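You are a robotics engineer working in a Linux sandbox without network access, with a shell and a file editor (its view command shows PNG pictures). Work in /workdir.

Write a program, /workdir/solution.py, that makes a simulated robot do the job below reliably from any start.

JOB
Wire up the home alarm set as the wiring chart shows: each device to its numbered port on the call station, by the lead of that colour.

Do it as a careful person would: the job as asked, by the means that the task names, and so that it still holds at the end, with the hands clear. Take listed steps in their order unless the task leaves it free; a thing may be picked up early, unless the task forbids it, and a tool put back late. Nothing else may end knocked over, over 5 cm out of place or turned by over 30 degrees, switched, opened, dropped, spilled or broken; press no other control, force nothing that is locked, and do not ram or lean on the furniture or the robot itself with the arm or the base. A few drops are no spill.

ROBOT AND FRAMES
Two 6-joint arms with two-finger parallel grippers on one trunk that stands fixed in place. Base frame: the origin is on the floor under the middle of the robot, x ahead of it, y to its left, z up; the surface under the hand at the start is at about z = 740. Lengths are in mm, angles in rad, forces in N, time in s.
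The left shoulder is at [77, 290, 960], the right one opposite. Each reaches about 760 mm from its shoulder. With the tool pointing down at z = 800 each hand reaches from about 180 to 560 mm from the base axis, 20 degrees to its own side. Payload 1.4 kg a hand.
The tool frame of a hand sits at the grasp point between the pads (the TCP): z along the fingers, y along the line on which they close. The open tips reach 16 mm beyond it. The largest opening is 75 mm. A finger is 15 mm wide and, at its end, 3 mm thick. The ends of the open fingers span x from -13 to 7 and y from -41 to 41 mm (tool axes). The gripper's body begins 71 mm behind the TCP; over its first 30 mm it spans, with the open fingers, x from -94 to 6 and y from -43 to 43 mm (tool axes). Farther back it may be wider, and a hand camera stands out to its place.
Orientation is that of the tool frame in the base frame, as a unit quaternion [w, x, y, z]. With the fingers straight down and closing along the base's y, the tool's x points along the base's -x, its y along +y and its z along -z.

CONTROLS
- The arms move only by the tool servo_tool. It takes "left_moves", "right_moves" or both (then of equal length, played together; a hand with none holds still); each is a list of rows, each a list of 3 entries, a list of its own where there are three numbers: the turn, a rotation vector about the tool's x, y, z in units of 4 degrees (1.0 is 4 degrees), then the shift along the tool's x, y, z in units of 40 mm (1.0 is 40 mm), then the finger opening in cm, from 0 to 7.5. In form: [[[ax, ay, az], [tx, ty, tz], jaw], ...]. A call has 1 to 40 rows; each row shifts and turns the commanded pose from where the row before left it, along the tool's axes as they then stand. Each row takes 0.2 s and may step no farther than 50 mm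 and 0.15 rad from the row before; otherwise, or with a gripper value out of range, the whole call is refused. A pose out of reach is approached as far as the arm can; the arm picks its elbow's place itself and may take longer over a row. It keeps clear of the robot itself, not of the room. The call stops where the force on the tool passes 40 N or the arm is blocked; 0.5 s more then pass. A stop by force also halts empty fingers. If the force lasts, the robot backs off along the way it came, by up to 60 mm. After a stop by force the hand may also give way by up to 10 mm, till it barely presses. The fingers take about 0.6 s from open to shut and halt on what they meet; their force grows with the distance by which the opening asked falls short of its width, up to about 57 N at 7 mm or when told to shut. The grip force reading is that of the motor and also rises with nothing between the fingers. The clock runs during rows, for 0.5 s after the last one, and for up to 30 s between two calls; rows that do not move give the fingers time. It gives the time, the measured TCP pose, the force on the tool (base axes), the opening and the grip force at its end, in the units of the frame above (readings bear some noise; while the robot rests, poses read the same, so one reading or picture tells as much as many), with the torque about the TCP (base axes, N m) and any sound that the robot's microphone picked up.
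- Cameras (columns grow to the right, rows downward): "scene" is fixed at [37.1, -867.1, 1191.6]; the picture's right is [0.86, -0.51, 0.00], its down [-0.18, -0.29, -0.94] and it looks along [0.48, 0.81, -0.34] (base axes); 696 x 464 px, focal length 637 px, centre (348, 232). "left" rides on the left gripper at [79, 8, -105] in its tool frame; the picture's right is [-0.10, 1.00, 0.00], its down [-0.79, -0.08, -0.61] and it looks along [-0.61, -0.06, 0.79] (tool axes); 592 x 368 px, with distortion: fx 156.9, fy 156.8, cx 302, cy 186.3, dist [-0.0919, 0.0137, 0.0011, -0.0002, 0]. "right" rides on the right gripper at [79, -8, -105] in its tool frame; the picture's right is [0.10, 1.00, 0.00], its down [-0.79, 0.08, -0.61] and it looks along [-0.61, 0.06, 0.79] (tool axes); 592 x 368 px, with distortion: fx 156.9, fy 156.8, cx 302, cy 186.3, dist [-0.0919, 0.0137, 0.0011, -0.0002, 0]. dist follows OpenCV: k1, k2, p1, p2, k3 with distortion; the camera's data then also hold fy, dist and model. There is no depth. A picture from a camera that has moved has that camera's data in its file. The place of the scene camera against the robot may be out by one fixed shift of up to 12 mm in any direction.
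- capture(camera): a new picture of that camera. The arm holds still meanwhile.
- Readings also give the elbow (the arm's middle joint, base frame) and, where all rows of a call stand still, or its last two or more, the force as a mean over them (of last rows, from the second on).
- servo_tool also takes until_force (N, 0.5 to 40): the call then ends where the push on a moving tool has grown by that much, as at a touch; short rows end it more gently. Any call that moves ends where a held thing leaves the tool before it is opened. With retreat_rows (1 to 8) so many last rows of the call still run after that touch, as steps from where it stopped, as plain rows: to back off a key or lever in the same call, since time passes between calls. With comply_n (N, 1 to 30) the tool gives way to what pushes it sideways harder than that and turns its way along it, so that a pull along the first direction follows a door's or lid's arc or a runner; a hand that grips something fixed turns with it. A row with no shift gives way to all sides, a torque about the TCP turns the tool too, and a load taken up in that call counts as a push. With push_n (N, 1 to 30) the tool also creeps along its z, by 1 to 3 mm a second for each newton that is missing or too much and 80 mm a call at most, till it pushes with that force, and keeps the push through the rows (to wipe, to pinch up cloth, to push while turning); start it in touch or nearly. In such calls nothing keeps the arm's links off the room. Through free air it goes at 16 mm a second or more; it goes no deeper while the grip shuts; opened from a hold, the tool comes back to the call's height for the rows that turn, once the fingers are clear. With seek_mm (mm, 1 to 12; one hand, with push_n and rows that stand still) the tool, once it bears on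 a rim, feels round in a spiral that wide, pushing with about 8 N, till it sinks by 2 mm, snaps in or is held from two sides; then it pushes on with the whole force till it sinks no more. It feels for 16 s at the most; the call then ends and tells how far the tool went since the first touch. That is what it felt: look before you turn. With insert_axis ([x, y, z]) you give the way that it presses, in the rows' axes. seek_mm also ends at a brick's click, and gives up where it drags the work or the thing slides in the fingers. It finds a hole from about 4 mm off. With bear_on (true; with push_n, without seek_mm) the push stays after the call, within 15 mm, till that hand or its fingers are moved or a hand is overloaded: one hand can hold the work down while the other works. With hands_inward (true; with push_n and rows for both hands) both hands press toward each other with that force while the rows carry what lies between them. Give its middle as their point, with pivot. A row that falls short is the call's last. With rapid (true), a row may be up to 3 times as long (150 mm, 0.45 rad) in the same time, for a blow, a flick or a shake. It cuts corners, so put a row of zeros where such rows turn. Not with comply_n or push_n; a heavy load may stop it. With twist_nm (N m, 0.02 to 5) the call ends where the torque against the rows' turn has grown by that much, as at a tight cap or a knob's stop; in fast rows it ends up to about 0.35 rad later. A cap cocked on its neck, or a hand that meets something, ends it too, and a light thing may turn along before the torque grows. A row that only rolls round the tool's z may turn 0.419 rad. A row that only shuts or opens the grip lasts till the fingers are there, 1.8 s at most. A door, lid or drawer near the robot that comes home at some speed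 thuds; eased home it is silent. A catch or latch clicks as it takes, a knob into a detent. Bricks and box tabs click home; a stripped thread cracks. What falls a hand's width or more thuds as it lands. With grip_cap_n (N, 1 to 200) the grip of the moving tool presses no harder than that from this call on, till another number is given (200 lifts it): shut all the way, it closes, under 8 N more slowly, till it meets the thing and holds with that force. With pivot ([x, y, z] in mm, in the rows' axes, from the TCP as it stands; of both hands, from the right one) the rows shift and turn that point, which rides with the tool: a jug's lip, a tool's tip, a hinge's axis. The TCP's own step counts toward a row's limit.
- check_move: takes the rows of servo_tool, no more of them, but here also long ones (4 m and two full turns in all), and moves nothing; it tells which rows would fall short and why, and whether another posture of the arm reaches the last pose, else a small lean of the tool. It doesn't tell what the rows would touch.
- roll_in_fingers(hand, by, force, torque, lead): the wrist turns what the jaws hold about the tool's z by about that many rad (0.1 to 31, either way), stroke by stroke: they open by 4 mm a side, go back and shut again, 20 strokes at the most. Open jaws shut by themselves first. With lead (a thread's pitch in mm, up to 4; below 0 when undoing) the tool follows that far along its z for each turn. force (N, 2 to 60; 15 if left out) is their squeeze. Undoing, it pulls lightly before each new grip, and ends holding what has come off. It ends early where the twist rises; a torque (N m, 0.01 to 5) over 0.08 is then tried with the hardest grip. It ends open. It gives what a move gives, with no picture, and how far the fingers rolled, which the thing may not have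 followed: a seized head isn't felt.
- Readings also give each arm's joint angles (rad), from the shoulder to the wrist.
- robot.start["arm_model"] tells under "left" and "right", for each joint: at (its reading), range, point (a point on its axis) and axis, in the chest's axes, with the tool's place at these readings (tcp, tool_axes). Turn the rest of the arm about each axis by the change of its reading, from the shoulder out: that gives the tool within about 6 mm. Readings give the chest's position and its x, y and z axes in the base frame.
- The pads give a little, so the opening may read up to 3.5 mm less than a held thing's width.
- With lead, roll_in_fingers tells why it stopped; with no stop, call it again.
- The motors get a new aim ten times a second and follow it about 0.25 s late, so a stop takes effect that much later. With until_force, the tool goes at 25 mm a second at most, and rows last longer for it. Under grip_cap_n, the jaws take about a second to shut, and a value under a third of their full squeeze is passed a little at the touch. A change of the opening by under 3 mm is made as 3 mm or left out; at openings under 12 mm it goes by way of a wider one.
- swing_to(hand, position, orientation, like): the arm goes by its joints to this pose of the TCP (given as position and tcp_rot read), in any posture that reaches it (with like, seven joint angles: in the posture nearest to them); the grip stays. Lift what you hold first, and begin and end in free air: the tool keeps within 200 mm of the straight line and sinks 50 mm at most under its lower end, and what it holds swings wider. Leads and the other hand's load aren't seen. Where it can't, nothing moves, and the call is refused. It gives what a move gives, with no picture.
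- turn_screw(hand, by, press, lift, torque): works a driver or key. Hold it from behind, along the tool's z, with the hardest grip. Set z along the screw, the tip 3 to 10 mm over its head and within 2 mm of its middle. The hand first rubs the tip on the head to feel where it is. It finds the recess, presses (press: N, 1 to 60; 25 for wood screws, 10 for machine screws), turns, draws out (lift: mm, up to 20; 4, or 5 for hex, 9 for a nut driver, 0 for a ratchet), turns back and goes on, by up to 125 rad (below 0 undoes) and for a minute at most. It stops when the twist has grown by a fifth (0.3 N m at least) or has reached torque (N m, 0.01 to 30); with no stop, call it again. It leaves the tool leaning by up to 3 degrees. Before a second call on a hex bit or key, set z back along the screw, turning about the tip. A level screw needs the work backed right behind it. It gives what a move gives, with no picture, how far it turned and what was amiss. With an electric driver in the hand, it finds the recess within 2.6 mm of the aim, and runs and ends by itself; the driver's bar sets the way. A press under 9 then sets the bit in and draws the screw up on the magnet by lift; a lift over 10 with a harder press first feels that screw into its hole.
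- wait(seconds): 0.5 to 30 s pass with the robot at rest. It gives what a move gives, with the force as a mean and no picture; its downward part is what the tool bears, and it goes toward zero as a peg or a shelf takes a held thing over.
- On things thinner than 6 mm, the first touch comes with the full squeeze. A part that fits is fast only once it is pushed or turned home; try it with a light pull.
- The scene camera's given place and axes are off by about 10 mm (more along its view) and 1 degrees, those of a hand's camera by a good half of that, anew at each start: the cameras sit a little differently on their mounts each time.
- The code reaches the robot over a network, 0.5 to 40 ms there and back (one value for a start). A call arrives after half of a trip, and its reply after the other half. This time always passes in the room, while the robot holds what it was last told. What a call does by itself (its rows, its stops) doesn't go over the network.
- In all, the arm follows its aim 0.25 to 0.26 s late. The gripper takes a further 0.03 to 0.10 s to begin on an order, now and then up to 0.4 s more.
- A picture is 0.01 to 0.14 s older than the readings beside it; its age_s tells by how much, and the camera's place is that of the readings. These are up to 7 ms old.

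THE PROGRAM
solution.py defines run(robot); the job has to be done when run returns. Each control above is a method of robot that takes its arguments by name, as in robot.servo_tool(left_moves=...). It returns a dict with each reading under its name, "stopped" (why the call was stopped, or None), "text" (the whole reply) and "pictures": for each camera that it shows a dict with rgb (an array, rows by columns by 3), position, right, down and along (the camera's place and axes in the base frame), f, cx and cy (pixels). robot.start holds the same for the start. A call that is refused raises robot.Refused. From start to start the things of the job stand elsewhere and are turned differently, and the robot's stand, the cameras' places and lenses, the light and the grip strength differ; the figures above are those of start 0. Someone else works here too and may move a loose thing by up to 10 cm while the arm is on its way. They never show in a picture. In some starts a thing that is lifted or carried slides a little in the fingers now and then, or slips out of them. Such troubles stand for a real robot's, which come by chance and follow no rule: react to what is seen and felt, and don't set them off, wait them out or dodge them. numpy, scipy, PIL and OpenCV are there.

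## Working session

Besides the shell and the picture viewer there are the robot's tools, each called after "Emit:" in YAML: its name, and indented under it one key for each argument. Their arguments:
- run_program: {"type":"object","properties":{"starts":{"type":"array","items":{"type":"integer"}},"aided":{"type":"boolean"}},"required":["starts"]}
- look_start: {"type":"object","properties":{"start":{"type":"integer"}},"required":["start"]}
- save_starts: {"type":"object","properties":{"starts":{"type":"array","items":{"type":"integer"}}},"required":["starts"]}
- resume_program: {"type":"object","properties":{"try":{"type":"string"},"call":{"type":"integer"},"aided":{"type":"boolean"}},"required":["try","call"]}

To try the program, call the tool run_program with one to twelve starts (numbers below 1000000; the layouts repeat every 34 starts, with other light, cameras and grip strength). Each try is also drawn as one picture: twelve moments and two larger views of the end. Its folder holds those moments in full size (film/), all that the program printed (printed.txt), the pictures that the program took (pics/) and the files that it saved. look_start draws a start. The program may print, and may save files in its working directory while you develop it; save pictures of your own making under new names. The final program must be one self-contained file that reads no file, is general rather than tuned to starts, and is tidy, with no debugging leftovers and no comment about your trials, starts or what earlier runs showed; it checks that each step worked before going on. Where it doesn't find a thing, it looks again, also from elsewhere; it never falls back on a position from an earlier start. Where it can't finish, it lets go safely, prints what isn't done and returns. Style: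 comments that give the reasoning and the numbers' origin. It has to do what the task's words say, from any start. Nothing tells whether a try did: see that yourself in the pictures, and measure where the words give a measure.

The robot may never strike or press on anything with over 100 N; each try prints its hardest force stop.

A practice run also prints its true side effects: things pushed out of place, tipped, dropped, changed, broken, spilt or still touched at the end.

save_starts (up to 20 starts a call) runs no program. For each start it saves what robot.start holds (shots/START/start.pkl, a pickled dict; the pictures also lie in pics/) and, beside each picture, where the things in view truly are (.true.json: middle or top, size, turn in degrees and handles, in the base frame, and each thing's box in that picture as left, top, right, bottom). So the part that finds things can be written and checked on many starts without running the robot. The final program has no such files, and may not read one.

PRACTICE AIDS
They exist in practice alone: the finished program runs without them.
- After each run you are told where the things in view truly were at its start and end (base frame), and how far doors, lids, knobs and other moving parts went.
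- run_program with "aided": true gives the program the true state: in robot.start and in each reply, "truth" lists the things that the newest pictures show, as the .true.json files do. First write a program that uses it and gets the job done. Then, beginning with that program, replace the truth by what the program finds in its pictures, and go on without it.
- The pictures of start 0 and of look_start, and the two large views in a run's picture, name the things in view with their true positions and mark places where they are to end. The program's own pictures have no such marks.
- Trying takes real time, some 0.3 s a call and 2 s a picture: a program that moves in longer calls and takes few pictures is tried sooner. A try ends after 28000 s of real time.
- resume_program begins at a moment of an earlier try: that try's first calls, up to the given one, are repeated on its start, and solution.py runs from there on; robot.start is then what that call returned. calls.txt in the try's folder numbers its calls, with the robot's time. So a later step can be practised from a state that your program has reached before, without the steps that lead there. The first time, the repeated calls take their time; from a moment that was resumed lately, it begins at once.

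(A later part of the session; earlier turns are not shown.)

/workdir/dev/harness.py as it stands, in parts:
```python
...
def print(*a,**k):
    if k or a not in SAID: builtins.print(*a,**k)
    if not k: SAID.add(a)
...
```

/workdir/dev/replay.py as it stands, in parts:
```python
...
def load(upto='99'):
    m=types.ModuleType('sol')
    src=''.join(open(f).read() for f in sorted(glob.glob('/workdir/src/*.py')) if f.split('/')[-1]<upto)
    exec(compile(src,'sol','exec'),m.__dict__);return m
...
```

```bash
cd /workdir; python dev/sum.py 32 | sed 's/<dropped on purpose>//g; s/[0-9]*:gap[-0-9.]*\/-\?0\.[01][0-9]*//g; s/  */ /g' | cut -c1-1000; python - <<'EOF'
import glob,pickle,numpy as np
for d in sorted(glob.glob('/workdir/runs/032_*')):
    D=pickle.load(open(d+'/log.pkl','rb'))
    P=np.array([[k+1,*e['r']['left_position']] for k,e in enumerate(D['log']) if 'left_position' in e.get('r',{})])
    low=P[P[:,3]<830];i=low[:,2].argmax()
    names={t['name']:np.round(t['centre']) for e in D['log'] for t in e.get('r',{}).get('truth',[]) if 'centre' in t and t['centre'][1]>500}
    print(d[-7:],'max y',P[:,2].max(),'low',low[i].round(),{k:v.tolist() for k,v in names.items() if 'mailer' in k or 'bar' in k})
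EOF
```

```text
64: 13:tow r 39:<DROP smoke 0.4> 39: S S 108:tow g 134:<DROP door 1.0> 134: S S 226:<DROP gas 0.4> S 275:<DROP port 4 0.7> 284:tow y S 328:tow b 353:thud 354:<DROP help 0.7> S S 422:gap3.9/0.88 (440 calls)
70: 13:handy 0 21 S 41:tow r S 85:tow g S S S 214:<DROP port 4 2.0> 214: 223:tow y S 270:tow b S 325:<DROP port 3 2.0> 325: 334:tow b 336:<the blue cord is no longer where it was seen> 343:tow b 345:<the blue cord is no longer where it was seen> 352:tow b 363:tow b 374:tow b 387:tow b 404:gap3.2/0.87 422:tow b 437:tow b 454:tow b 471:tow b 499:tow b S (569 calls)
76: 13:tow r 53:MISS 61:MISS S S 117:tow g 144:thud 145:<DROP door 0.7> 145: S S 223:tow y S S 297:tow b 323:<DROP help 1.0> 323: S S (407 calls)
78: 13:handy 1 30 S S 73:tow g 86:handy 0 21 107:no 109:no 115:gap5.7/0.8 S 139:<DROP port 2 2.0> 139: 148:tow g 150:<the green cord is no longer where it was seen> 159:tow g 161:<the green cord is no longer where it was seen> 168:tow g 179:tow g 190:tow g 203:tow g 219:tow y S 273:<DROP port 4 1.0> 273: 282:tow y S 330:tow b S 371:tow b 397:<DROP port 3 2.0> 408:tow b 410:<the blue cord is no longer where it was seen> 417:tow b 419:<the blue cord is no longer where it was seen> 428:tow b 446:tow b 467:tow b 500:tow g 515:tow g 532:tow g 549:tow g 566:tow g 583:tow g 600:tow g 647:no 649:no 655:gap7.4/1.01 S 688:tow g 705:tow g 722:tow g 739:tow g 756:tow g 773:tow g 790:tow g (805 calls)
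86: S S 77:tow g 111:no 113:no 119:gap4.8/0.87 S 143:<DROP port 2 2.0> 143: 152:tow g 179:tow g 195:tow g 238:MISS S 265:tow y S S 337:tow b S 393:<DROP port 3 0.4> 393: 402:tow b S 447:gap3.2/0.87 (463 calls)
87: S 37:gap0.0/0.53 S 65:gap-0.1/0.54 69:tow g 83:handy 0 21 106:no 108:no 114:gap3.7/0.48 S 124:gap0.7/0.44 126:tow g 152:<DROP port 2 2.0> 152: 163:tow g 165:<the green cord is no longer where it was seen> 172:tow g 174:<the green cord is no longer where it was seen> 183:tow g 194:tow g 207:tow g 242:<DROP gas 0.4> 242: S S 309:tow b 324:handy 1 30 336:<DROP help 0.7> S 375:tow b 384:<the right hand did not get to its place> 389:tow b S 437:gap4.4/0.38 441:gap0.3/0.51 443:gap0.9/0.45 457:tow g 499:MISS S 513:gap-2.8/0.55 525:gap1.5/0.45 527:gap0.3/0.49 529:gap0.2/0.35 531:gap-1.9/0.48 (541 calls)
89: 13:tow r S S 85:tow g 112:<DROP door 0.7> 112: S 165:<DROP port 2 2.0> 165: 176:tow g 178:<the green cord is no longer where it was seen> 185:tow g 187:<the green cord is no longer where it was seen> 194:tow g 205:tow g 216:tow g 229:tow g S 289:<DROP port 4 1.0> 298:tow y S 344:tow b 358:handy 0 21 S S 437:tow g 452:tow g 469:tow g S (552 calls)
91: 11:tow r 37:<DROP smoke 2.0> 37: S 88:<DROP port 1 0.7> 88: 97:tow r S 143:tow g S S S S 290:tow b 297:stop(! servo_tool stopped in row 4 (right hand): the held thing left the tool; the commanded po) 305:tow b 341:no 343:no 349:gap5.1/0.99 S 373:<DROP port 3 1.0> 386:tow b 402:tow b S 451:gap3.5/0.99 (467 calls)
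ctl mean [-0.3 -0. -0.1] sd [1. 1. 1.] max [3.7 3.4 3.6]
down mean [ 0.2 -0. 3. ] sd [1.2 1. 1.1] bad 7 of 138
start64 max y 404.8 low [119. 307. 405. 763.] {'chestnut bar': [495.0, 680.0, 748.0]}
start70 max y 381.9 low [136. 403. 298. 768.] {'chestnut bar': [495.0, 630.0, 748.0]}
start76 max y 483.5 low [ 24. 301. 466. 762.] {'chestnut bar': [495.0, 730.0, 748.0]}
start78 max y 516.5 low [ 79. 506. 516. 757.] {'chestnut bar': [495.0, 730.0, 748.0], 'red mailer right inner wall': [497.0, 881.0, 741.0]}
start86 max y 385.5 low [ 80. 608. 375. 774.] {'chestnut bar': [495.0, 630.0, 748.0]}
start87 max y 460.2 low [137. 417. 418. 760.] {'chestnut bar': [495.0, 680.0, 748.0]}
start89 max y 458.5 low [ 18. 417. 422. 757.] {'chestnut bar': [495.0, 680.0, 748.0], 'red mailer right inner wall': [497.0, 831.0, 741.0]}
start91 max y 444.7 low [ 22. 347. 445. 763.] {'chestnut bar': [545.0, 730.0, 748.0]}
```

View /workdir/runs/032_start78/film.png

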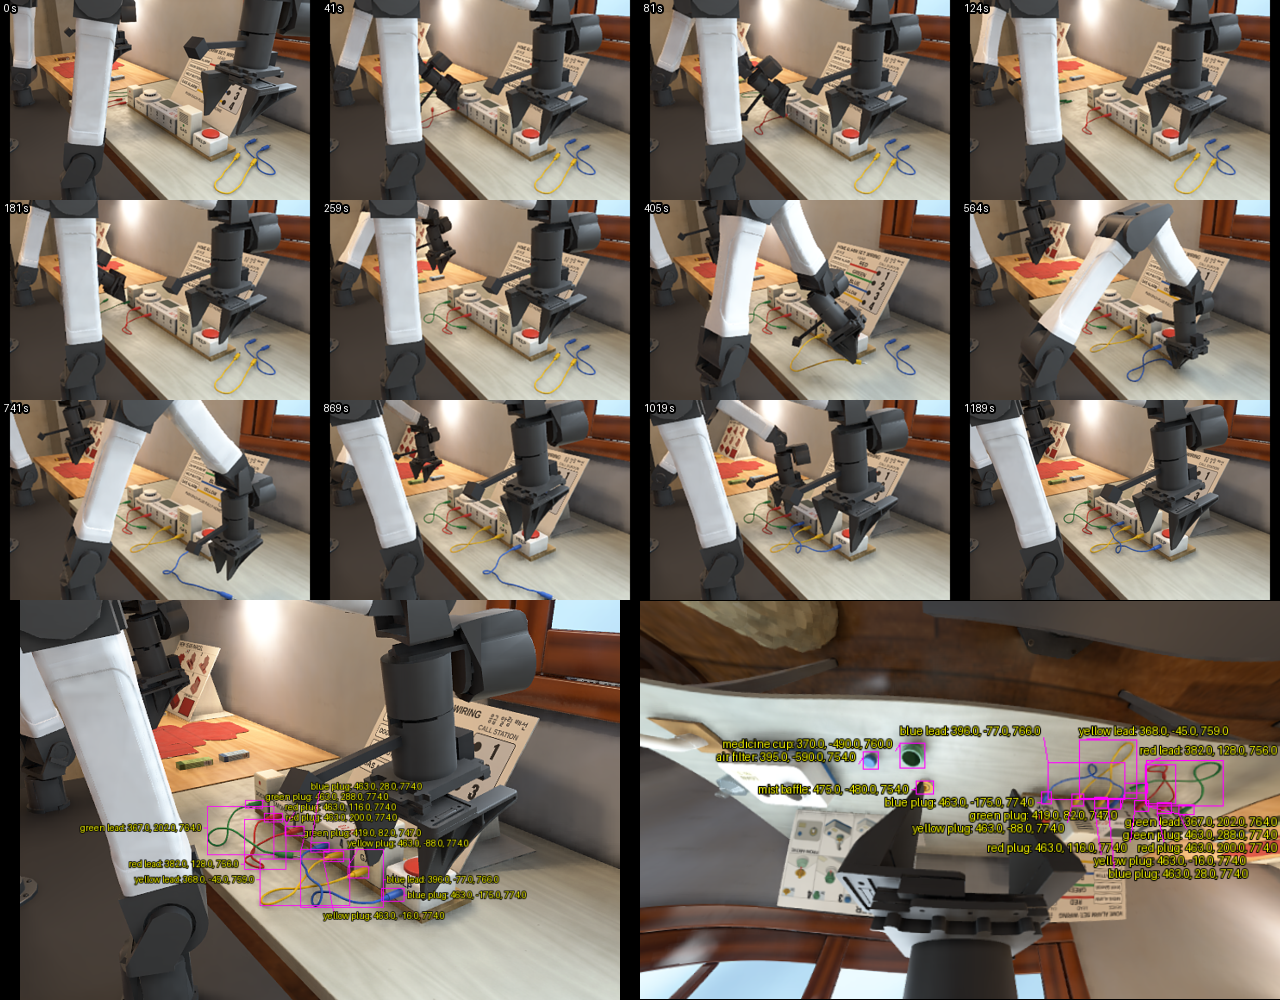

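```bash
cd /workdir && ls && wc -l src/* && cat build.py
```

```text
build.py
dev
exp
pics
runs
shots
solution.py
src
src_v1
src_v2
src_v3
src_v4
src_v5
start0
view
  123 src/10_geometry.py
  124 src/20_board.py
   33 src/25_room.py
  266 src/30_hand.py
  191 src/40_leads.py
  477 src/50_job.py
 1214 total
import sys,glob
mode=sys.argv[1] if len(sys.argv)>1 else 'dev'
files=sorted(glob.glob('/workdir/src/*.py'))
src=''.join(open(f).read() for f in files)
if mode=='final':
    src=''.join(l for l in src.splitlines(True) if not l.lstrip().startswith('dbg(') and not l.rstrip().endswith('# DEV'))
else:
    for f in sys.argv[2:]: src+='\n\n'+open(f).read()
    src+=open('/workdir/dev/harness.py').read()
compile(src,'solution.py','exec')
open('/workdir/solution.py','w').write(src)
print(len(src.splitlines()),'lines')
```

```bash
cd /workdir && for f in $(ls src/*.py | head -2); do echo "#### $f"; cat $f; done
```

```text
#### src/10_geometry.py
import functools
import itertools

import cv2
import numpy as np
from PIL import Image, ImageDraw, ImageFont
from scipy.optimize import least_squares
from scipy.spatial.transform import Rotation
from scipy.special import ndtr

UP = np.array([0.0, 0.0, 1.0])


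# ------------------------------------------------------------------ geometry

def rot(vector):
    return cv2.Rodrigues(np.asarray(vector, float))[0]


def rot_vector(matrix):
    return Rotation.from_matrix(matrix).as_rotvec()


def ahead(heading):
    """The level unit vector of a heading (degrees from x toward y)."""
    return np.array([np.cos(np.radians(heading)), np.sin(np.radians(heading)), 0.0])


def wrap(degrees):
    return (degrees + 180.0) % 360.0 - 180.0


def tool_axes(heading, tilt):
    """Fingers down, then raised by `tilt` degrees toward the heading. They close
    across the heading, and the camera is behind them."""
    return rot(UP * np.radians(heading)) @ rot([0, -np.radians(tilt), 0]) @ np.diag([-1.0, 1.0, -1.0])


def raised(pose, up, forward=0.0):
    return pose[0] + [forward, 0, up], pose[1]


def between(start, end, step=25.0, turn=0.09):
    """Poses along the straight way from one pose to another, without the first."""
    (p0, r0), (p1, r1) = start, end
    swing = rot_vector(r0.T @ r1)
    n = int(max(np.linalg.norm(p1 - p0) / step, np.linalg.norm(swing) / turn)) + 1
    return [(p0 + (p1 - p0) * k / n, r0 @ rot(swing * k / n)) for k in range(1, n + 1)]


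class View:
    """A hand camera's picture and where the camera stood, in the board's frame."""

    def __init__(self, picture, pose):
        self.rgb = picture["rgb"].astype(np.float32)
        self.focal = np.array([picture["f"], picture.get("fy", picture["f"])])
        self.centre = np.array([picture["cx"], picture["cy"]])
        self.dist = np.array(picture.get("dist", np.zeros(5)), float)
        self.pose = pose
        self.marks = []
        self.tints = {}

    def project(self, points, pose=None):
        """Pixels of points. What is far outside the field of view gets (-1000, -1000)."""
        position, axes = pose or self.pose
        local = (points - position) @ axes
        depth = np.maximum(local[..., 2], 1e-3)
        x, y = local[..., 0] / depth, local[..., 1] / depth
        k1, k2, p1, p2, k3 = self.dist
        r = np.minimum(x * x + y * y, 9.0)
        gain = 1 + r * (k1 + r * (k2 + r * k3))
        pixels = np.stack([x * gain + 2 * p1 * x * y + p2 * (r + 2 * x * x),
                           y * gain + 2 * p2 * x * y + p1 * (r + 2 * y * y)], -1)
        return np.where(r[..., None] < 9.0, pixels * self.focal + self.centre, -1000.0)

    def shows(self, pixels, margin=4):
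        size = np.array(self.rgb.shape[1::-1])
        return np.all((pixels > margin) & (pixels < size - 1 - margin), -1)

    def sample(self, image, points, pose=None):
        """An image's values at a two-dimensional grid of points."""
        pixels = self.project(points, pose).astype(np.float32)
        return cv2.remap(image, pixels[..., 0], pixels[..., 1], cv2.INTER_CUBIC)


class Chain:
    """One arm's six joints, from the model that the robot gives at the start."""
    JOINTS = [0, 1, 3, 4, 5, 6]  # the third of the seven readings is a dummy
    ELBOW = 2  # of these six; it reads 0 when the arm is straight

    def __init__(self, start, side):
        model = start["arm_model"][side]
        chest, axes = np.array(start["chest position"]), np.array(start["chest axes"])
        self.at = np.array(model["at"])[self.JOINTS]
        self.low, self.high = np.array(model["range"])[self.JOINTS].T
        self.points = np.array(model["point"])[self.JOINTS] @ axes + chest
        self.axes = np.array(model["axis"])[self.JOINTS] @ axes
        self.axes /= np.linalg.norm(self.axes, axis=1)[:, None]
        self.tcp = np.array(model["tcp"]) @ axes + chest
        self.tool = Rotation.from_matrix((np.array(model["tool_axes"]) @ axes).T).as_matrix()

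    def forward(self, q):
        """The tool's position and axes, and each joint's axis and point."""
        turn, shift, axes, points = np.eye(3), np.zeros(3), [], []
        for axis, point, angle in zip(self.axes, self.points, q - self.at):
            axes.append(turn @ axis)
            points.append(turn @ point + shift)
            turn = turn @ rot(axis * angle)
            shift = points[-1] - turn @ point
        return turn @ self.tcp + shift, turn @ self.tool, np.array(axes), np.array(points)

    def inverse(self, pose, q):
        """Joint angles near q for a pose, and whether they reach it (damped Newton steps;
        200 mm, about the hand's length, weighs turns against shifts)."""
        for _ in range(25):
            position, tool, axes, points = self.forward(q)
            miss = np.r_[pose[0] - position, 200 * rot_vector(pose[1] @ tool.T)]
            if np.abs(miss).max() < 0.02:
                break
            jacobian = np.vstack([np.cross(axes, position - points).T, 200 * axes.T])
            step = np.linalg.solve(jacobian.T @ jacobian + 50 * np.eye(6), jacobian.T @ miss)
            q = np.clip(q + step / max(1.0, np.abs(step).max() / 0.5), self.low, self.high)
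        return q, np.abs(miss).max() < 0.5
#### src/20_board.py


# ------------------------------------------------------------------ the board

# The board's frame: the origin is on the table below the middle of the call
# station's front, x points into the sockets, y to the left and z up. The sizes
# below are those of the alarm set, measured from pictures taken all round it.
SOCKET_Z = 34.0
SOCKETS = {"door": 238.0, "smoke": 150.0, "port 1": 66.0, "port 2": 22.0,
           "port 3": -22.0, "port 4": -66.0, "gas": -137.8, "help": -224.6}

# Marks on the fronts, which lie in one plane: text ("" for a dot), y, z, width, height.
NAMES = [("DOOR", 238.3, 52.3, 40.5, 9.7), ("SMOKE", 150.9, 52.3, 59.3, 11.6),
         ("1", 66.6, 54.3, 5.1, 17.1), ("2", 22.2, 54.6, 9.1, 17.4),
         ("3", -21.4, 54.7, 8.9, 17.3), ("4", -65.3, 54.5, 10.9, 20.2),
         ("GAS", -137.2, 52.2, 34.9, 11.8), ("HELP", -224.5, 51.7, 44.6, 11.2)]
LAMPS = [("", 238.2, 80.6, 8.6, 8.6), ("", -137.9, 69.2, 8.6, 8.6)]
MARKS = NAMES + LAMPS + [("", y, SOCKET_Z, 4.8, 4.8) for y in SOCKETS.values()]


def draw_mark(text, width, height):
    """A mark's ink at 1 mm a pixel, with 4 mm of blank around it."""
    if text:
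        sheet = Image.new("L", (600, 200))
        ImageDraw.Draw(sheet).text((20, 20), text, 255, ImageFont.load_default(100), stroke_width=3)
    else:
        sheet = Image.new("L", (102, 102))
        ImageDraw.Draw(sheet).ellipse((1, 1, 100, 100), 255)
    ink = np.array(sheet.crop(sheet.getbbox()), np.float32) / 255
    rows, columns = ink.shape
    ink = cv2.copyMakeBorder(ink, 50, 50, 50, 50, cv2.BORDER_CONSTANT)
    ink = cv2.GaussianBlur(ink, (0, 0), sigmaX=0.4 * columns / width, sigmaY=0.4 * rows / height)
    half_w, half_h = int(width / 2 + 4), int(height / 2 + 4)
    y, x = np.mgrid[-half_h:half_h + 1, -half_w:half_w + 1].astype(np.float32)
    return cv2.remap(ink, (x / width + 0.5) * columns + 49.5, (y / height + 0.5) * rows + 49.5,
                     cv2.INTER_LINEAR)


INK = [draw_mark(text, width, height) for text, _, _, width, height in MARKS]


def front_grid(y, z, half_w, half_h, step=1.0):
    """Points on the plane of the fronts, laid out as one sees them standing before it."""
    down, right = np.mgrid[-half_h:half_h + 1, -half_w:half_w + 1] * step
    return np.stack([np.zeros_like(right), y - right, z - down], -1)


def match_marks(view, radius):
    """[(point, pixel)] for each mark that shows within `radius` mm of where it should."""
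    gray, faintest = view.rgb.mean(2), view.rgb.min(2)
    found = []
    for (text, y, z, _, _), ink in zip(MARKS, INK):
        point = np.array([0.0, y, z])
        pixels = view.project(point + np.array([[0, 0, 0], [0, 1, 0], [0, 0, 1]]))
        if view.pose[0][0] > -30 or not view.shows(pixels, 8).all():
            continue
        grain = 1 / np.linalg.norm(pixels[1:] - pixels[0], axis=1)  # mm a pixel
        if grain.max() > (4.5 if text else 3.0):
            continue
        rows, columns = ink.shape
        grid = front_grid(y, z, columns // 2 + radius, rows // 2 + radius)
        blurred = cv2.GaussianBlur(ink, (0, 0), sigmaX=0.9 * grain[0], sigmaY=0.9 * grain[1])
        score = cv2.matchTemplate(-view.sample(gray, grid), blurred, cv2.TM_CCOEFF_NORMED)
        i, j = np.unravel_index(score.argmax(), score.shape)
        if score[i, j] < 0.7 or min(i, j) == 0 or max(i, j) == 2 * radius:
            continue
        # A finger, plug or cord in front of the mark has to cross its blank rim.
        patch = view.sample(faintest, grid[i:i + rows, j:j + columns])
        rim = np.r_[patch[0], patch[-1], patch[:, 0], patch[:, -1]]
        if rim.min() < 0.62 * np.median(rim) or np.median(rim) < 0.2 * np.percentile(faintest, 80):
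            continue
        peak = [0.5 * (a - c) / (a - 2 * b + c) for a, b, c in (score[i, j - 1:j + 2], score[i - 1:i + 2, j])]
        found.append((point, view.project(point + [0, radius - j - peak[0], radius - i - peak[1]])))
    return found


def search_board(view):
    """Where the eight names show, as [(point, pixel)], when the board may be 150 mm and
    15 degrees from where the view's pose has it. The picture is laid on trial planes,
    and the row of names is slid, stretched and slanted over each."""
    gray = cv2.GaussianBlur(view.rgb.mean(2), (0, 0), 0.5)
    inks = [cv2.GaussianBlur(ink, (0, 0), 2.0)[::2, ::2] for ink in INK[:len(NAMES)]]
    places = np.array([name[1:3] for name in NAMES]) - [0, 54]
    grid = front_grid(0, 54, 240, 55, 2.0)
    best, pixels = 0.0, None
    for depth in range(-120, 121, 40):
        for yaw in np.radians(np.arange(-15, 16, 6)):
            plane = grid @ rot(UP * yaw).T + [depth, 0, 0]
            flat = -view.sample(gray, plane)
            scores = []
            for ink in inks:
                i, j = ink.shape[0] // 2, ink.shape[1] // 2
                padded = cv2.copyMakeBorder(flat, i, i, j, j, cv2.BORDER_REPLICATE)
                scores.append(cv2.matchTemplate(padded, ink, cv2.TM_CCOEFF_NORMED))
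            loose = [cv2.dilate(np.maximum(s, 0) ** 2, np.ones((3, 5))) for s in scores]
            for scale in np.arange(0.93, 1.08, 0.02):
                for slant in np.radians(np.arange(-8, 8.1, 1.0)):
                    at = np.rint([[20 - 0.5 * scale * (z + y * slant), 135 - 0.5 * scale * y]
                                  for y, z in places]).astype(int)
                    total = sum(s[i:i + 70, j:j + 210] for s, (i, j) in zip(loose, at))
                    if total.max() > best:
                        best, pixels = total.max(), []
                        for s, (i, j) in zip(scores, at + np.unravel_index(total.argmax(), total.shape)):
                            near = s[i - 1:i + 2, j - 2:j + 3]
                            a, b = np.unravel_index(near.argmax(), near.shape)
                            pixels.append(view.project(plane[i + a - 1, j + b - 2]) if near.max() > 0.55 else None)
    return [(np.array([0.0, name[1], name[2]]), pixel)
            for name, pixel in zip(NAMES, pixels or []) if pixel is not None]


def find_tip(view, pixel, radius):
    """The end of the dark finger near a pixel, if plain table lies behind it.
    The camera is upside down, so the fingers point to the picture's top."""
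    left, top = np.rint(pixel).astype(int) - radius
    patch = view.rgb[top:top + 2 * radius + 12, left:left + 2 * radius + 1].max(2)
    patch = cv2.resize(patch, None, fx=4, fy=4, interpolation=cv2.INTER_CUBIC)
    dark, light = np.percentile(patch[-24:], 5), np.median(patch[:24])
    if light < 1.7 * dark:
        return None
    _, labels, stats, _ = cv2.connectedComponentsWithStats(np.uint8(patch < (dark + light) / 2))
    rows, columns = np.nonzero(labels == 1 + stats[1:, cv2.CC_STAT_AREA].argmax())
    if rows.min() < 6 or rows.max() < len(patch) - 1:
        return None
    return np.array([left + (columns[rows <= rows.min() + 4].mean() + 0.5) / 4 - 0.5, top + rows.min() / 4 - 0.5])
```

```bash
cd /workdir && cat src/25_room.py src/30_hand.py
```

```text
# ------------------------------------------------------------------ what the hands keep clear of

# Blocks on the table, as x from, x to, y from, y to and height.
BLOCKS = np.array([
    [0, 113, -268, 268, 13],  # the base plate
    [0, 50, 208, 268, 96], [0, 100, 100, 200, 100], [0, 100, -98, 98, 74],  # door, smoke, station
    [0, 50, -178, -98, 123], [0, 80, -262, -187, 62], [10, 70, -255, -195, 78],  # gas, help, its button
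    [120, 400, -345, 345, 45], [140, 400, -345, 345, 90], [160, 400, -345, 345, 270],  # the leaning chart
    [-140, 400, -900, -505, 42], [140, 400, -900, -545, 270],  # the nebuliser's parts and chart
    [-300, 400, 560, 900, 40],  # things on the next table
], float)
LANE = -85.0  # x at which a hand passes before the board and the plugs in it


def gripper_points(jaw):
    """Points on the outline of the fingers, the body and the camera, in the tool's frame.
    Shut fingers are taken to hold a plug, whose pin stands out beyond them."""
    half = jaw / 2
    outline = np.array([[-94, 43, -101], [-94, 43, -50], [-58, half + 28, -38], [-34, half + 18, -19],
                        [-5, half + 3, 16], [7, half + 3, 16], [7, half + 33, -50], [7, 43, -101],
                        [70, 22, -91], [93, 22, -91], [93, 22, -119]])
    edge = np.vstack([np.linspace(a, b, 5) for a, b in zip(outline, outline[1:])])
    return np.vstack([edge * [1, side, 1] for side in (-1, 0, 1)] + [[-20, 0, 38]] * bool(jaw < 14))


def clearance(pose, jaw, blocks):
    """The distance between the gripper and the nearest block."""
    points = (pose[0] + gripper_points(jaw) @ pose[1].T)[:, None]
    low = np.c_[blocks[:, 0], blocks[:, 2], np.full(len(blocks), -100.0)]
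    outside = np.maximum(np.maximum(low - points, points - blocks[:, [1, 3, 4]]), 0)
    return np.linalg.norm(outside, axis=2).min()


# ------------------------------------------------------------------ one arm

class Trouble(Exception):
    """A step did not work; the message says how."""


class Hand:
    """An arm with its gripper and camera. Poses in and out are true ones, in the board's frame.

    The readings are off by degrees, so a Kalman filter learns from every picture of the
    board: the board's place, each joint's offset, the sag of the three joints that carry
    the weight, the camera's seat on the gripper, and a play that changes as joints move."""
    BOARD, OFFSET, SAG, SEAT, PLAY = slice(0, 4), slice(4, 10), slice(10, 13), slice(13, 19), slice(19, 25)
    PLAY_SPREAD = np.radians([0.15, 0.12, 0.12, 0.25, 0.25, 0.2])
    # How far (rad) friction keeps each joint behind its command, and how that grows with the
    # weight's lever (per dm) in the three pitch joints; both are fitted to moves to and fro.
    FRICTION = np.array([0.007, 0.021, 0.016, 0.018, 0.014, 0.014])
    LOADING = np.array([0.0065, 0.0017, 0.0058])
    STIFFNESS = np.array([80.0, 80.0, 80.0, 10.0, 10.0, 10.0])  # N m for each rad of that lag

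    def __init__(self, robot, side):
        self.robot, self.side = robot, side
        self.sign = 1 if side == "left" else -1
        self.chain = Chain(robot.start, side)
        self.jaw, self.heard = 75.0, ""
        self.read(robot.start)
        self.command, self.bias = self.q, np.zeros(6)
        self.blocks = BLOCKS
        picture = robot.start["pictures"][side]
        position, tool = self.chain.forward(self.q)[:2]
        axes = Rotation.from_matrix(np.array([picture[k] for k in ("right", "down", "along")]).T).as_matrix()
        self.seat = (picture["position"] - position) @ tool, tool.T @ axes
        # Until it is seen, the board is taken to be half a metre ahead, on the 740 mm table.
        self.state = np.r_[510.0, 0.0, 740.0, np.zeros(22)]
        self.spread = np.diag(np.r_[100, 150, 4, 0.2, np.radians([1, 0.8, 0.8, 2.5, 2.5, 2.5, 0.25, 0.25, 0.3]),
                                    [6.0] * 3, np.radians([0.6] * 3), self.PLAY_SPREAD] ** 2)
        self.q_seen = self.q

    # ---- where the hand is

    def read(self, reply):
        """Take a call's readings. The pose reads finer than the joints do, so solve for them."""
        w, x, y, z = reply[self.side + "_tcp_rot"]
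        pose = np.array(reply[self.side + "_position"]), Rotation.from_quat([x, y, z, w]).as_matrix()
        self.q = self.chain.inverse(pose, np.array(reply[self.side + "_joint angles"])[Chain.JOINTS])[0]
        self.width = reply[self.side + "_grip_width"]
        self.force = np.array(reply[self.side + "_force"])  # DEV
        self.heard += reply.get("heard") or ""
        self.reply = reply

    def levers(self, q):
        """The hand's weight's lever about the three pitch joints, in dm from a middling posture."""
        position, tool, axes, points = self.chain.forward(q)
        weight = position + tool @ [-44, 0, -110]
        return -np.cross(axes[1:4], weight - points[1:4])[:, 2] / 100 - [3.5, 2.5, 0.5]

    def joint_error(self, levers, state):
        return state[self.OFFSET] + state[self.PLAY] + np.r_[0, state[self.SAG] * levers, 0, 0]

    def tool_at(self, q, state=None, levers=None):
        state = self.state if state is None else state
        levers = self.levers(q) if levers is None else levers
        position, tool = self.chain.forward(q + self.joint_error(levers, state))[:2]
        board = rot(UP * state[3])
        return (position - state[:3]) @ board, board.T @ tool

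    def camera_on(self, pose, state=None):
        seat = (self.state if state is None else state)[self.SEAT]
        return pose[0] + pose[1] @ (self.seat[0] + seat[:3]), pose[1] @ rot(seat[3:]) @ self.seat[1]

    @property
    def pose(self):
        return self.tool_at(self.q)

    def joints_for(self, pose, near):
        """The readings at which the tool truly has this pose, and whether it can."""
        board = rot(UP * self.state[3])
        error = self.joint_error(self.levers(near), self.state)
        q, reached = self.chain.inverse((board @ pose[0] + self.state[:3], board @ pose[1]), near + error)
        return q - self.joint_error(self.levers(q - error), self.state), reached

    # ---- learning from pictures

    def learn(self, view, marks, tips=(), noise=0.25):
        """The filter's state and spread after seeing [(point, pixel)] of board marks and of
        fingertips (tool frame). Iterated, with ever less weight on what does not fit."""
        levers = self.levers(self.q)
        seen = np.array([pixel for _, pixel in [*marks, *tips]]).ravel()

        def expected(state):
            position, tool = pose = self.tool_at(self.q, state, levers)
            points = [p for p, _ in marks] + [position + tool @ p for p, _ in tips]
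            return view.project(np.array(points), self.camera_on(pose, state)).ravel()

        state, steps = self.state, np.sqrt(np.diag(self.spread)) * 1e-3
        for slack in (np.inf, np.inf, 4.0, 2.0, 2.0):
            now = expected(state)
            jacobian = np.array([expected(state + step) - now for step in np.diag(steps)]).T / steps
            miss = np.linalg.norm((seen - now).reshape(-1, 2), axis=1).repeat(2)
            variance = np.diag(noise ** 2 + (miss / slack) ** 2 + (miss / slack) ** 4 / noise ** 2)
            gain = np.linalg.solve(jacobian @ self.spread @ jacobian.T + variance, jacobian @ self.spread).T
            state = self.state + gain @ (seen - now + jacobian @ (state - self.state))
        fitting = np.sum(np.linalg.norm((seen - expected(state)).reshape(-1, 2), axis=1) < 3 * noise)
        spread = self.spread - gain @ jacobian @ self.spread
        return state, (spread + spread.T) / 2, fitting

    def look(self, search=False):
        """Take a picture and learn from the board in it. view.marks is empty if it wasn't seen."""
        picture = self.robot.capture(camera=self.side)["pictures"][self.side]
        # The farther a joint has moved, the less is left of the play it had.
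        kept = np.ones(len(self.state))
        kept[self.PLAY] = 0.9 * np.exp(-np.abs(self.q - self.q_seen) / 0.3)
        self.state, self.spread, self.q_seen = self.state * kept, self.spread * np.outer(kept, kept), self.q
        self.spread[self.PLAY, self.PLAY] += np.diag(self.PLAY_SPREAD ** 2 * (1 - kept[self.PLAY] ** 2))
        view = View(picture, self.camera_on(self.pose))
        if search:
            names = search_board(view)
            if len(names) >= 5:
                self.lock_on(view, self.learn(view, names, noise=0.7)[0], (10, 5, 3), 8)
        elif not self.lock_on(view, self.state, (10, 5, 3), 3):
            self.lock_on(view, self.state, (28, 10, 5, 3), 5)
        view.pose = self.camera_on(self.pose)
        return view

    def lock_on(self, view, state, radii, least):
        """Match the marks within ever smaller radii, and keep what they teach if they agree."""
        for radius in radii:
            view.pose = self.camera_on(self.tool_at(self.q, state), state)
            marks = match_marks(view, radius)
            if len(marks) < 3:
                break
            state, spread, fitting = self.learn(view, marks)
            if radius < 10 and fitting >= max(least, 0.75 * len(marks)):
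                self.state, self.spread, view.marks = state, spread, marks
                break
        return bool(view.marks)

    def learn_seat(self, view):
        """Fix the camera's seat from the two fingertips; tells whether both were seen."""
        position, tool = self.pose
        # The corners of the 3 mm thick tips that are nearest to the camera.
        corners = [np.array([7.0, side * (self.width / 2 + 1.5), 16.0]) for side in (-1, 1)]
        tips = [(corner, find_tip(view, view.project(position + tool @ corner), 18)) for corner in corners]
        if any(pixel is None for _, pixel in tips):
            return False
        state, spread, fitting = self.learn(view, [], tips, noise=0.4)
        if fitting == 2:
            self.state, self.spread = state, spread
        return fitting == 2

    # ---- moving

    def send(self, commands, jaw=None, **options):
        """Play joint commands as rows, in as many calls as it takes. False if a call was stopped."""
        self.jaw = self.jaw if jaw is None else jaw
        rows, last = [], self.chain.forward(self.command)[:2]
        for q in np.clip(commands, self.chain.low, self.chain.high):
            for pose in between(last, self.chain.forward(q)[:2], 48.0, 0.145):
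                turn, shift = rot_vector(last[1].T @ pose[1]), (pose[0] - last[0]) @ last[1]
                rows.append([(np.degrees(turn) / 4).tolist(), (shift / 40).tolist(), self.jaw / 10])
                last = pose
            self.command = q
        fell_short = False
        for first in range(0, len(rows), 40):
            self.read(self.robot.servo_tool(**{self.side + "_moves": rows[first:first + 40]}, **options))
            fell_short |= "out of reach" in self.reply["text"]
            if self.reply["stopped"]:
                self.command = self.q  # a stop takes the command back to the tool
                return False
        if fell_short:
            self.relax()  # the robot's command is no longer the one reckoned here
        return True

    def follow(self, path, jaw=None, touching=False):
        """Move the joints along a path of readings. Each joint's command leads it by the friction,
        in the direction it is to go, so that it doesn't stop short. Where it still misses its aim
        in free air, part of the miss is kept as a bias for later moves."""
        friction = self.FRICTION + np.r_[0, self.LOADING * self.levers(path[-1]), 0, 0]
        lead, commands = np.zeros(6), []
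        for last, q in zip([self.q, *path], path):
            lead = np.clip(lead + 8 * (q - last), -friction, friction)
            commands.append(q + lead + self.bias)
        arrived = self.send(commands + commands[-1:], jaw)
        if arrived and not touching:
            miss = np.clip(path[-1] - self.q, -0.015, 0.015) * (np.abs(lead) == friction)
            self.bias = np.clip(0.97 * self.bias + 0.4 * miss, -self.FRICTION, self.FRICTION)
        return arrived

    def plan(self, q, poses, step):
        """Readings from q along straight lines through poses, and whether these all are in reach."""
        path, in_reach = [q], True
        for last, target in zip([self.tool_at(q), *poses], poses):
            for pose in between(last, target, step):
                q, reached = self.joints_for(pose, path[-1])
                path.append(q)
            in_reach &= reached
        return path[1:], in_reach

    def move(self, *poses, jaw=None, step=25.0, touching=False):
        """Go through poses by straight lines. `touching`: it may be held up by something."""
        path, in_reach = self.plan(self.q, poses, step)
        if not in_reach:
            raise Trouble(f"the {self.side} hand cannot reach {np.round(poses[-1][0])}")
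        arrived = self.follow(path, jaw, touching)
        if not touching and (not arrived or np.linalg.norm(self.pose[0] - poses[-1][0]) > 30):
            raise Trouble(f"the {self.side} hand did not get to its place")

    def rise(self, z):
        """Go straight up to a height, as nearly as the joints allow."""
        position, tool = self.pose
        self.follow(self.plan(self.q, [(np.r_[position[:2], max(z, position[2])], tool)], 15.0)[0])

    def route(self, q, target, jaw):
        """The first clear way from readings q to a pose (straight, along the lane, or over the top),
        and the readings at its end. None if there is none."""
        start = self.tool_at(q)
        room = max(0, min(17, *(clearance(pose, jaw, self.blocks) for pose in (start, target))) - 2)
        for x, z in ((np.inf, 0), (LANE, 0), (np.inf, 160), (LANE, 160)):
            way = [(np.array([min(p[0], x), p[1], max(p[2], z)]), tool) for p, tool in (start, target)]
            way = [pose for pose, end in zip(way, (start, target)) if np.any(pose[0] != end[0])] + [target]
            path, in_reach = self.plan(q, way, 20.0)
            if in_reach and all(clearance(self.tool_at(q), jaw, self.blocks) > room for q in path):
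                return way, path[-1]
        return None

    def travel(self, target, *beyond, jaw=None, step=30.0):
        """Go to a pose by a clear way, and straight on through the poses `beyond` it."""
        route = self.route(self.q, target, jaw or self.width)
        if route is None:
            raise Trouble(f"the {self.side} hand has no clear way to {np.round(target[0])}")
        self.move(*route[0], *beyond, jaw=jaw, step=step)

    def can_visit(self, poses, jaw):
        """Whether clear ways lead from here through these poses, one after the other."""
        route = None, self.q
        for pose in poses:
            route = route and self.route(route[1], pose, jaw)
        return bool(route)

    def can_hold(self, pose, jaw):
        """Whether a pose is clear of things and in reach, with 15 mm to spare for corrections.
        With the elbow bent by less than 0.6 rad, the arm neither follows nor feels well."""
        shifted = (self.joints_for(p, self.q) for p in (raised(pose, 45, -15), raised(pose, 0, 15)))
        return clearance(pose, jaw, self.blocks) > 8 and all(ok and q[Chain.ELBOW] > 0.6 for q, ok in shifted)

    def winding(self, q, point, force):
        """How far the commands must lead the joints at q for a point of the tool to exert a force."""
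        position, tool, axes, points = self.chain.forward(q)
        torques = np.cross(axes, position + tool @ point - points) @ (rot(UP * self.state[3]) @ force) / 1000
        return torques / self.STIFFNESS

    def grip(self, jaw):
        """Open or shut the fingers. A stop by force halts them, so they are then told again."""
        for _ in range(3):
            if self.send([self.command] * 4, jaw):
                break

    def relax(self):
        """Set the command to where the tool is, so that it presses on nothing."""
        q = self.q
        position, tool = self.chain.forward(q)[:2]
        x, y, z, w = Rotation.from_matrix(tool).as_quat()
        self.read(self.robot.swing_to(hand=self.side, position=position.tolist(), orientation=[w, x, y, z]))
        self.command = q
```

```bash
cd /workdir && cat src/40_leads.py
```

```text
# ------------------------------------------------------------------ the leads

# Hue (degrees), tolerance and saturation of each lead, with the table taken as grey.
# Yellow's tolerance is narrow because wood lies at hues up to 35.
COLOURS = {"red": (2, 13, 0.66), "yellow": (46, 11, 0.68), "green": (130, 40, 0.52), "blue": (225, 25, 0.6)}

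# A plug along its axis, from the middle of its round body: the cord's sleeve behind, the pin ahead.
BODY_RADIUS, BODY_HALF, SLEEVE, PIN, CORD_RADIUS = 6.0, 14.0, 10.0, 14.0, 2.0
# A lead is traced in steps of 5 mm from the front of a plug's body. So many steps lead
# to the plug's end, and so many to the middle of the 340 mm cord.
PLUG_END, MIDDLE = 8, 41


class Plug:
    def __init__(self, middle, heading, pitch=0.0):
        self.middle, self.heading, self.pitch = np.array(middle, float), wrap(heading), pitch

    @property
    def axis(self):
        return np.cos(np.radians(self.pitch)) * ahead(self.heading) + np.sin(np.radians(self.pitch)) * UP

    def at(self, along):
        return self.middle + along * self.axis


def tint(view, colour):
    """Per pixel: how much of a lead's colour it has (in proportion to the share that the lead
    covers), and how pure that is (1 on the lead, whatever the shade)."""
    if colour not in view.tints:
        x, y = np.mgrid[-200:-10:8.0, -300:300:8.0]
        points = np.stack([x, y + np.clip(view.pose[0][1], -250, 150), 0 * x], -1)
        table = view.sample(view.rgb, points)[view.shows(view.project(points))]
        if len(table) < 50:
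            table = view.rgb[:len(view.rgb) // 2].reshape(-1, 3)
        white = np.median(table[table.min(1) >= np.percentile(table.min(1), 40)], 0)
        # The window's light is bluer than the lamp's, so white may differ by a tenth from place to place.
        local = (cv2.medianBlur(np.uint8(view.rgb), 41) + 1.0) / white
        local = np.clip(local / local.mean(2, keepdims=True), 0.9, 1.1)
        image = cv2.GaussianBlur(np.float32(view.rgb / white / local), (0, 0), 0.5)
        hue, saturation, value = cv2.split(cv2.cvtColor(image, cv2.COLOR_RGB2HSV))
        wanted, tolerance, full = COLOURS[colour]
        amount = saturation * value * np.clip(2.5 - 2.5 * np.abs(wrap(hue - wanted)) / tolerance, 0, 1)
        view.tints[colour] = amount, np.clip(amount / np.maximum(value, 0.3) / full, 0, 1)
    return view.tints[colour]


def table_grid(step, z):
    x, y = np.mgrid[-250:340:step, -515:560:step]
    return np.stack([x, y, np.full_like(x, z)], -1)


def off_board(points):
    return (points[..., 0] < -8) | (np.abs(points[..., 1]) > 270)


def likeness(view, colour, middles, axes):
    """How well plugs with these middles and axes (n by 3) explain the picture, up to 1: a body
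    of the lead's colour, bare beside and before it, and the thinner sleeve behind it."""
    across = np.cross(axes, middles - view.pose[0])
    across /= np.linalg.norm(across, axis=1)[:, None]

    def purity(along, aside):
        along, aside = (np.ravel(a)[:, None] for a in np.meshgrid(along, aside))
        points = middles[:, None] + along * axes[:, None] + aside * across[:, None]
        return view.sample(tint(view, colour)[1], points)

    body = np.sort(purity([-10, -3, 3, 10], [-3, 3]), 1)[:, :7].mean(1)
    left, right = purity([-10, 0, 10], [11]).mean(1), purity([-10, 0, 10], [-11]).mean(1)
    # Seen at a slant, the body's ends cover more of the line that it lies on.
    sight = middles - view.pose[0]
    sight /= np.linalg.norm(sight, axis=1)[:, None]
    cosine = np.abs(np.sum(sight * axes, 1))
    cover = (BODY_RADIUS * cosine / np.sqrt(1.001 - cosine ** 2))[:, None] * axes
    middles = middles + cover
    before = purity([19, 23], [-2, 2]).mean(1)
    middles = middles - 2 * cover
    sleeve, bare = purity([-19, -23], [0]).mean(1), purity([-21], [-7, 7]).mean(1)
    return (body - 0.6 * np.minimum(left, right) - 0.25 * np.maximum(left, right)
            - 0.4 * before - 0.3 * bare - 0.5 * np.maximum(0, 0.75 * body - sleeve))


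def find_plugs(view, colour, near=None):
    """Plugs of a colour that lie on the table, the likeliest first; with `near`, only
    those within 25 mm of that point."""
    grid = table_grid(2.5, BODY_RADIUS)
    usable = np.linalg.norm(grid - view.pose[0], axis=2) < 2.6 * view.pose[0][2] + 60
    usable &= off_board(grid)
    if near is not None:
        usable &= np.linalg.norm(grid - near, axis=2) < 25
    thick = cv2.erode(view.sample(tint(view, colour)[1], grid), np.ones((3, 3)))
    spots = grid[usable & (thick > 0.4)]
    spots = spots[::1 + len(spots) // 2000]
    if not len(spots):
        return []
    headings = np.arange(0, 360, 12.0)
    scores = np.array([likeness(view, colour, spots, np.tile(ahead(h), (len(spots), 1))) for h in headings])
    plugs = []
    while scores.max() > 0.3 and len(plugs) < 4:
        turn, spot = np.unravel_index(scores.argmax(), scores.shape)
        plug = fit_plug([view], colour, Plug(spots[spot], headings[turn]), np.diag([4, 4, 0, 10, 0]))
        plug.score = likeness(view, colour, plug.middle[None], plug.axis[None])[0]
        offset = spots - plug.middle
        scores[:, (np.abs(offset @ plug.axis) < 26) & (np.abs(np.cross(offset, plug.axis)[:, 2]) < 9)] = 0
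        scores[:, np.linalg.norm(spots - spots[spot], axis=1) < 6] = 0
        if plug.score > 0.4 and off_board(plug.at(-BODY_HALF)):
            plugs.append(plug)
    return sorted(plugs, key=lambda plug: -plug.score)


def outline_distance(view, plug, pixels, back, front):
    """How far pixels lie outside the outline of a cone on the plug's axis, whose ends
    are given as (place along the axis, radius)."""
    across = ahead(plug.heading + 90)
    angles = np.linspace(0, 2 * np.pi, 20, endpoint=False)[:, None]
    ring = 1.01 * (np.cos(angles) * across + np.sin(angles) * np.cross(plug.axis, across))
    corners = view.project(np.vstack([plug.at(along) + radius * ring for along, radius in (back, front)]))
    corners = corners[cv2.convexHull(corners.astype(np.float32), returnPoints=False).ravel()]
    edges = np.roll(corners, -1, 0) - corners
    normals = edges[:, ::-1] * [1, -1] / (np.linalg.norm(edges, axis=1)[:, None] + 1e-9)
    return (pixels @ normals.T - np.sum(corners * normals, 1)).max(1)


def fit_plug(views, colour, guess, doubts):
    """Shift and turn a plug till its outline fits the pictures. Each row of `doubts` is a way in
    which the guess may be off, by about that much: x, y, z, heading and pitch."""
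    doubts = np.array([row for row in doubts if np.any(row)], float)
    body = (-BODY_HALF, BODY_RADIUS), (BODY_HALF, BODY_RADIUS)
    back = (-BODY_HALF, BODY_RADIUS), (0.05 - BODY_HALF, BODY_RADIUS)
    sleeve = (-BODY_HALF - SLEEVE, 3.4), (-BODY_HALF, 3.8)
    cord = (-BODY_HALF - SLEEVE - 12, 4.0), (-BODY_HALF - SLEEVE, 2.5)

    def changed(amounts):
        change = amounts @ doubts
        return Plug(guess.middle + change[:3], guess.heading + change[3], guess.pitch + change[4])

    def misfit(amounts):
        plug, parts = changed(amounts), [amounts]
        for view, pixels, seen in patches:
            on_body, on_back, on_sleeve = (ndtr(-outline_distance(view, plug, pixels, *part))
                                           for part in (body, back, sleeve))
            covered = np.maximum(on_body, on_sleeve)
            # The light may change evenly across the plug, and its back and sleeve have their own shades.
            facing = plug.axis @ (plug.middle - view.pose[0]) > 0
            shades = np.c_[covered[:, None] * np.c_[np.ones(len(pixels)), (pixels - pixels.mean(0)) / 10],
                           facing * on_back * (1 - on_sleeve), on_sleeve]
            shades, usual = np.vstack([shades, 0.5 * np.eye(5)]), np.r_[seen, 0.5, 0, 0, -0.15, 0]
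            parts.append((shades @ np.linalg.lstsq(shades, usual, rcond=None)[0] - usual) / 0.2)
        return np.concatenate(parts)

    amounts = np.zeros(len(doubts))
    for _ in range(2):
        plug, patches = changed(amounts), []
        for view in views:
            middle = np.rint(view.project(plug.middle)).astype(int)
            pixels = np.mgrid[-45:46, -45:46].reshape(2, -1).T + middle
            pixels = pixels[view.shows(pixels, 0)]
            distance = outline_distance(view, plug, pixels, *body)
            keep = (distance < 4) & (outline_distance(view, plug, pixels, *cord) > 1)
            pixels, distance = pixels[keep], distance[keep]
            seen = tint(view, colour)[0][pixels[:, 1], pixels[:, 0]]
            if np.sum(distance < 0) > 10:
                patches.append((view, pixels, seen / max(np.percentile(seen[distance < 0], 70), 0.05)))
        amounts = least_squares(misfit, amounts, loss="soft_l1", x_scale=0.3, max_nfev=15, ftol=1e-3).x
    return changed(amounts)


def purity_at(views, colour, points):
    """The purest that a colour shows at a grid of points in any of the views."""
    return np.max([view.sample(tint(view, colour)[1], points) for view in views], 0)


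def trace_cord(views, colour, plug):
    """Points 5 mm apart along a plug and its cord, as far as that shows and a little
    past the lead's middle at most. A beam search keeps the ways with most colour and least bending."""
    paths = np.array([[plug.at(-along) for along in range(-15, 30, 5)]])
    paths[0, -1, 2] = CORD_RADIUS
    headings, scores = np.radians([plug.heading + 180]), np.zeros(1)
    turns = np.radians([-24, -14, -6, 0, 6, 14, 24])
    for _ in range(MIDDLE - 3):
        angles = headings[:, None] + turns
        points = paths[:, -1:] + 5 * np.stack([np.cos(angles), np.sin(angles), 0 * angles], -1)
        totals = (scores[:, None] + purity_at(views, colour, points) - 2 * turns ** 2).ravel()
        points, angles, order = points.reshape(-1, 3), angles.ravel(), np.argsort(-totals)
        alike = np.rint(np.c_[points[order, :2] / 1.5, angles[order] / 0.15])
        kept = order[np.sort(np.unique(alike, axis=0, return_index=True)[1])[:150]]
        paths = np.concatenate([paths[kept // len(turns)], points[kept, None]], 1)
        headings, scores = angles[kept], totals[kept]
    shown = np.cumsum(purity_at(views, colour, paths[:1])[0] - 0.25)
    return paths[0, :shown.argmax() + 1]
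```

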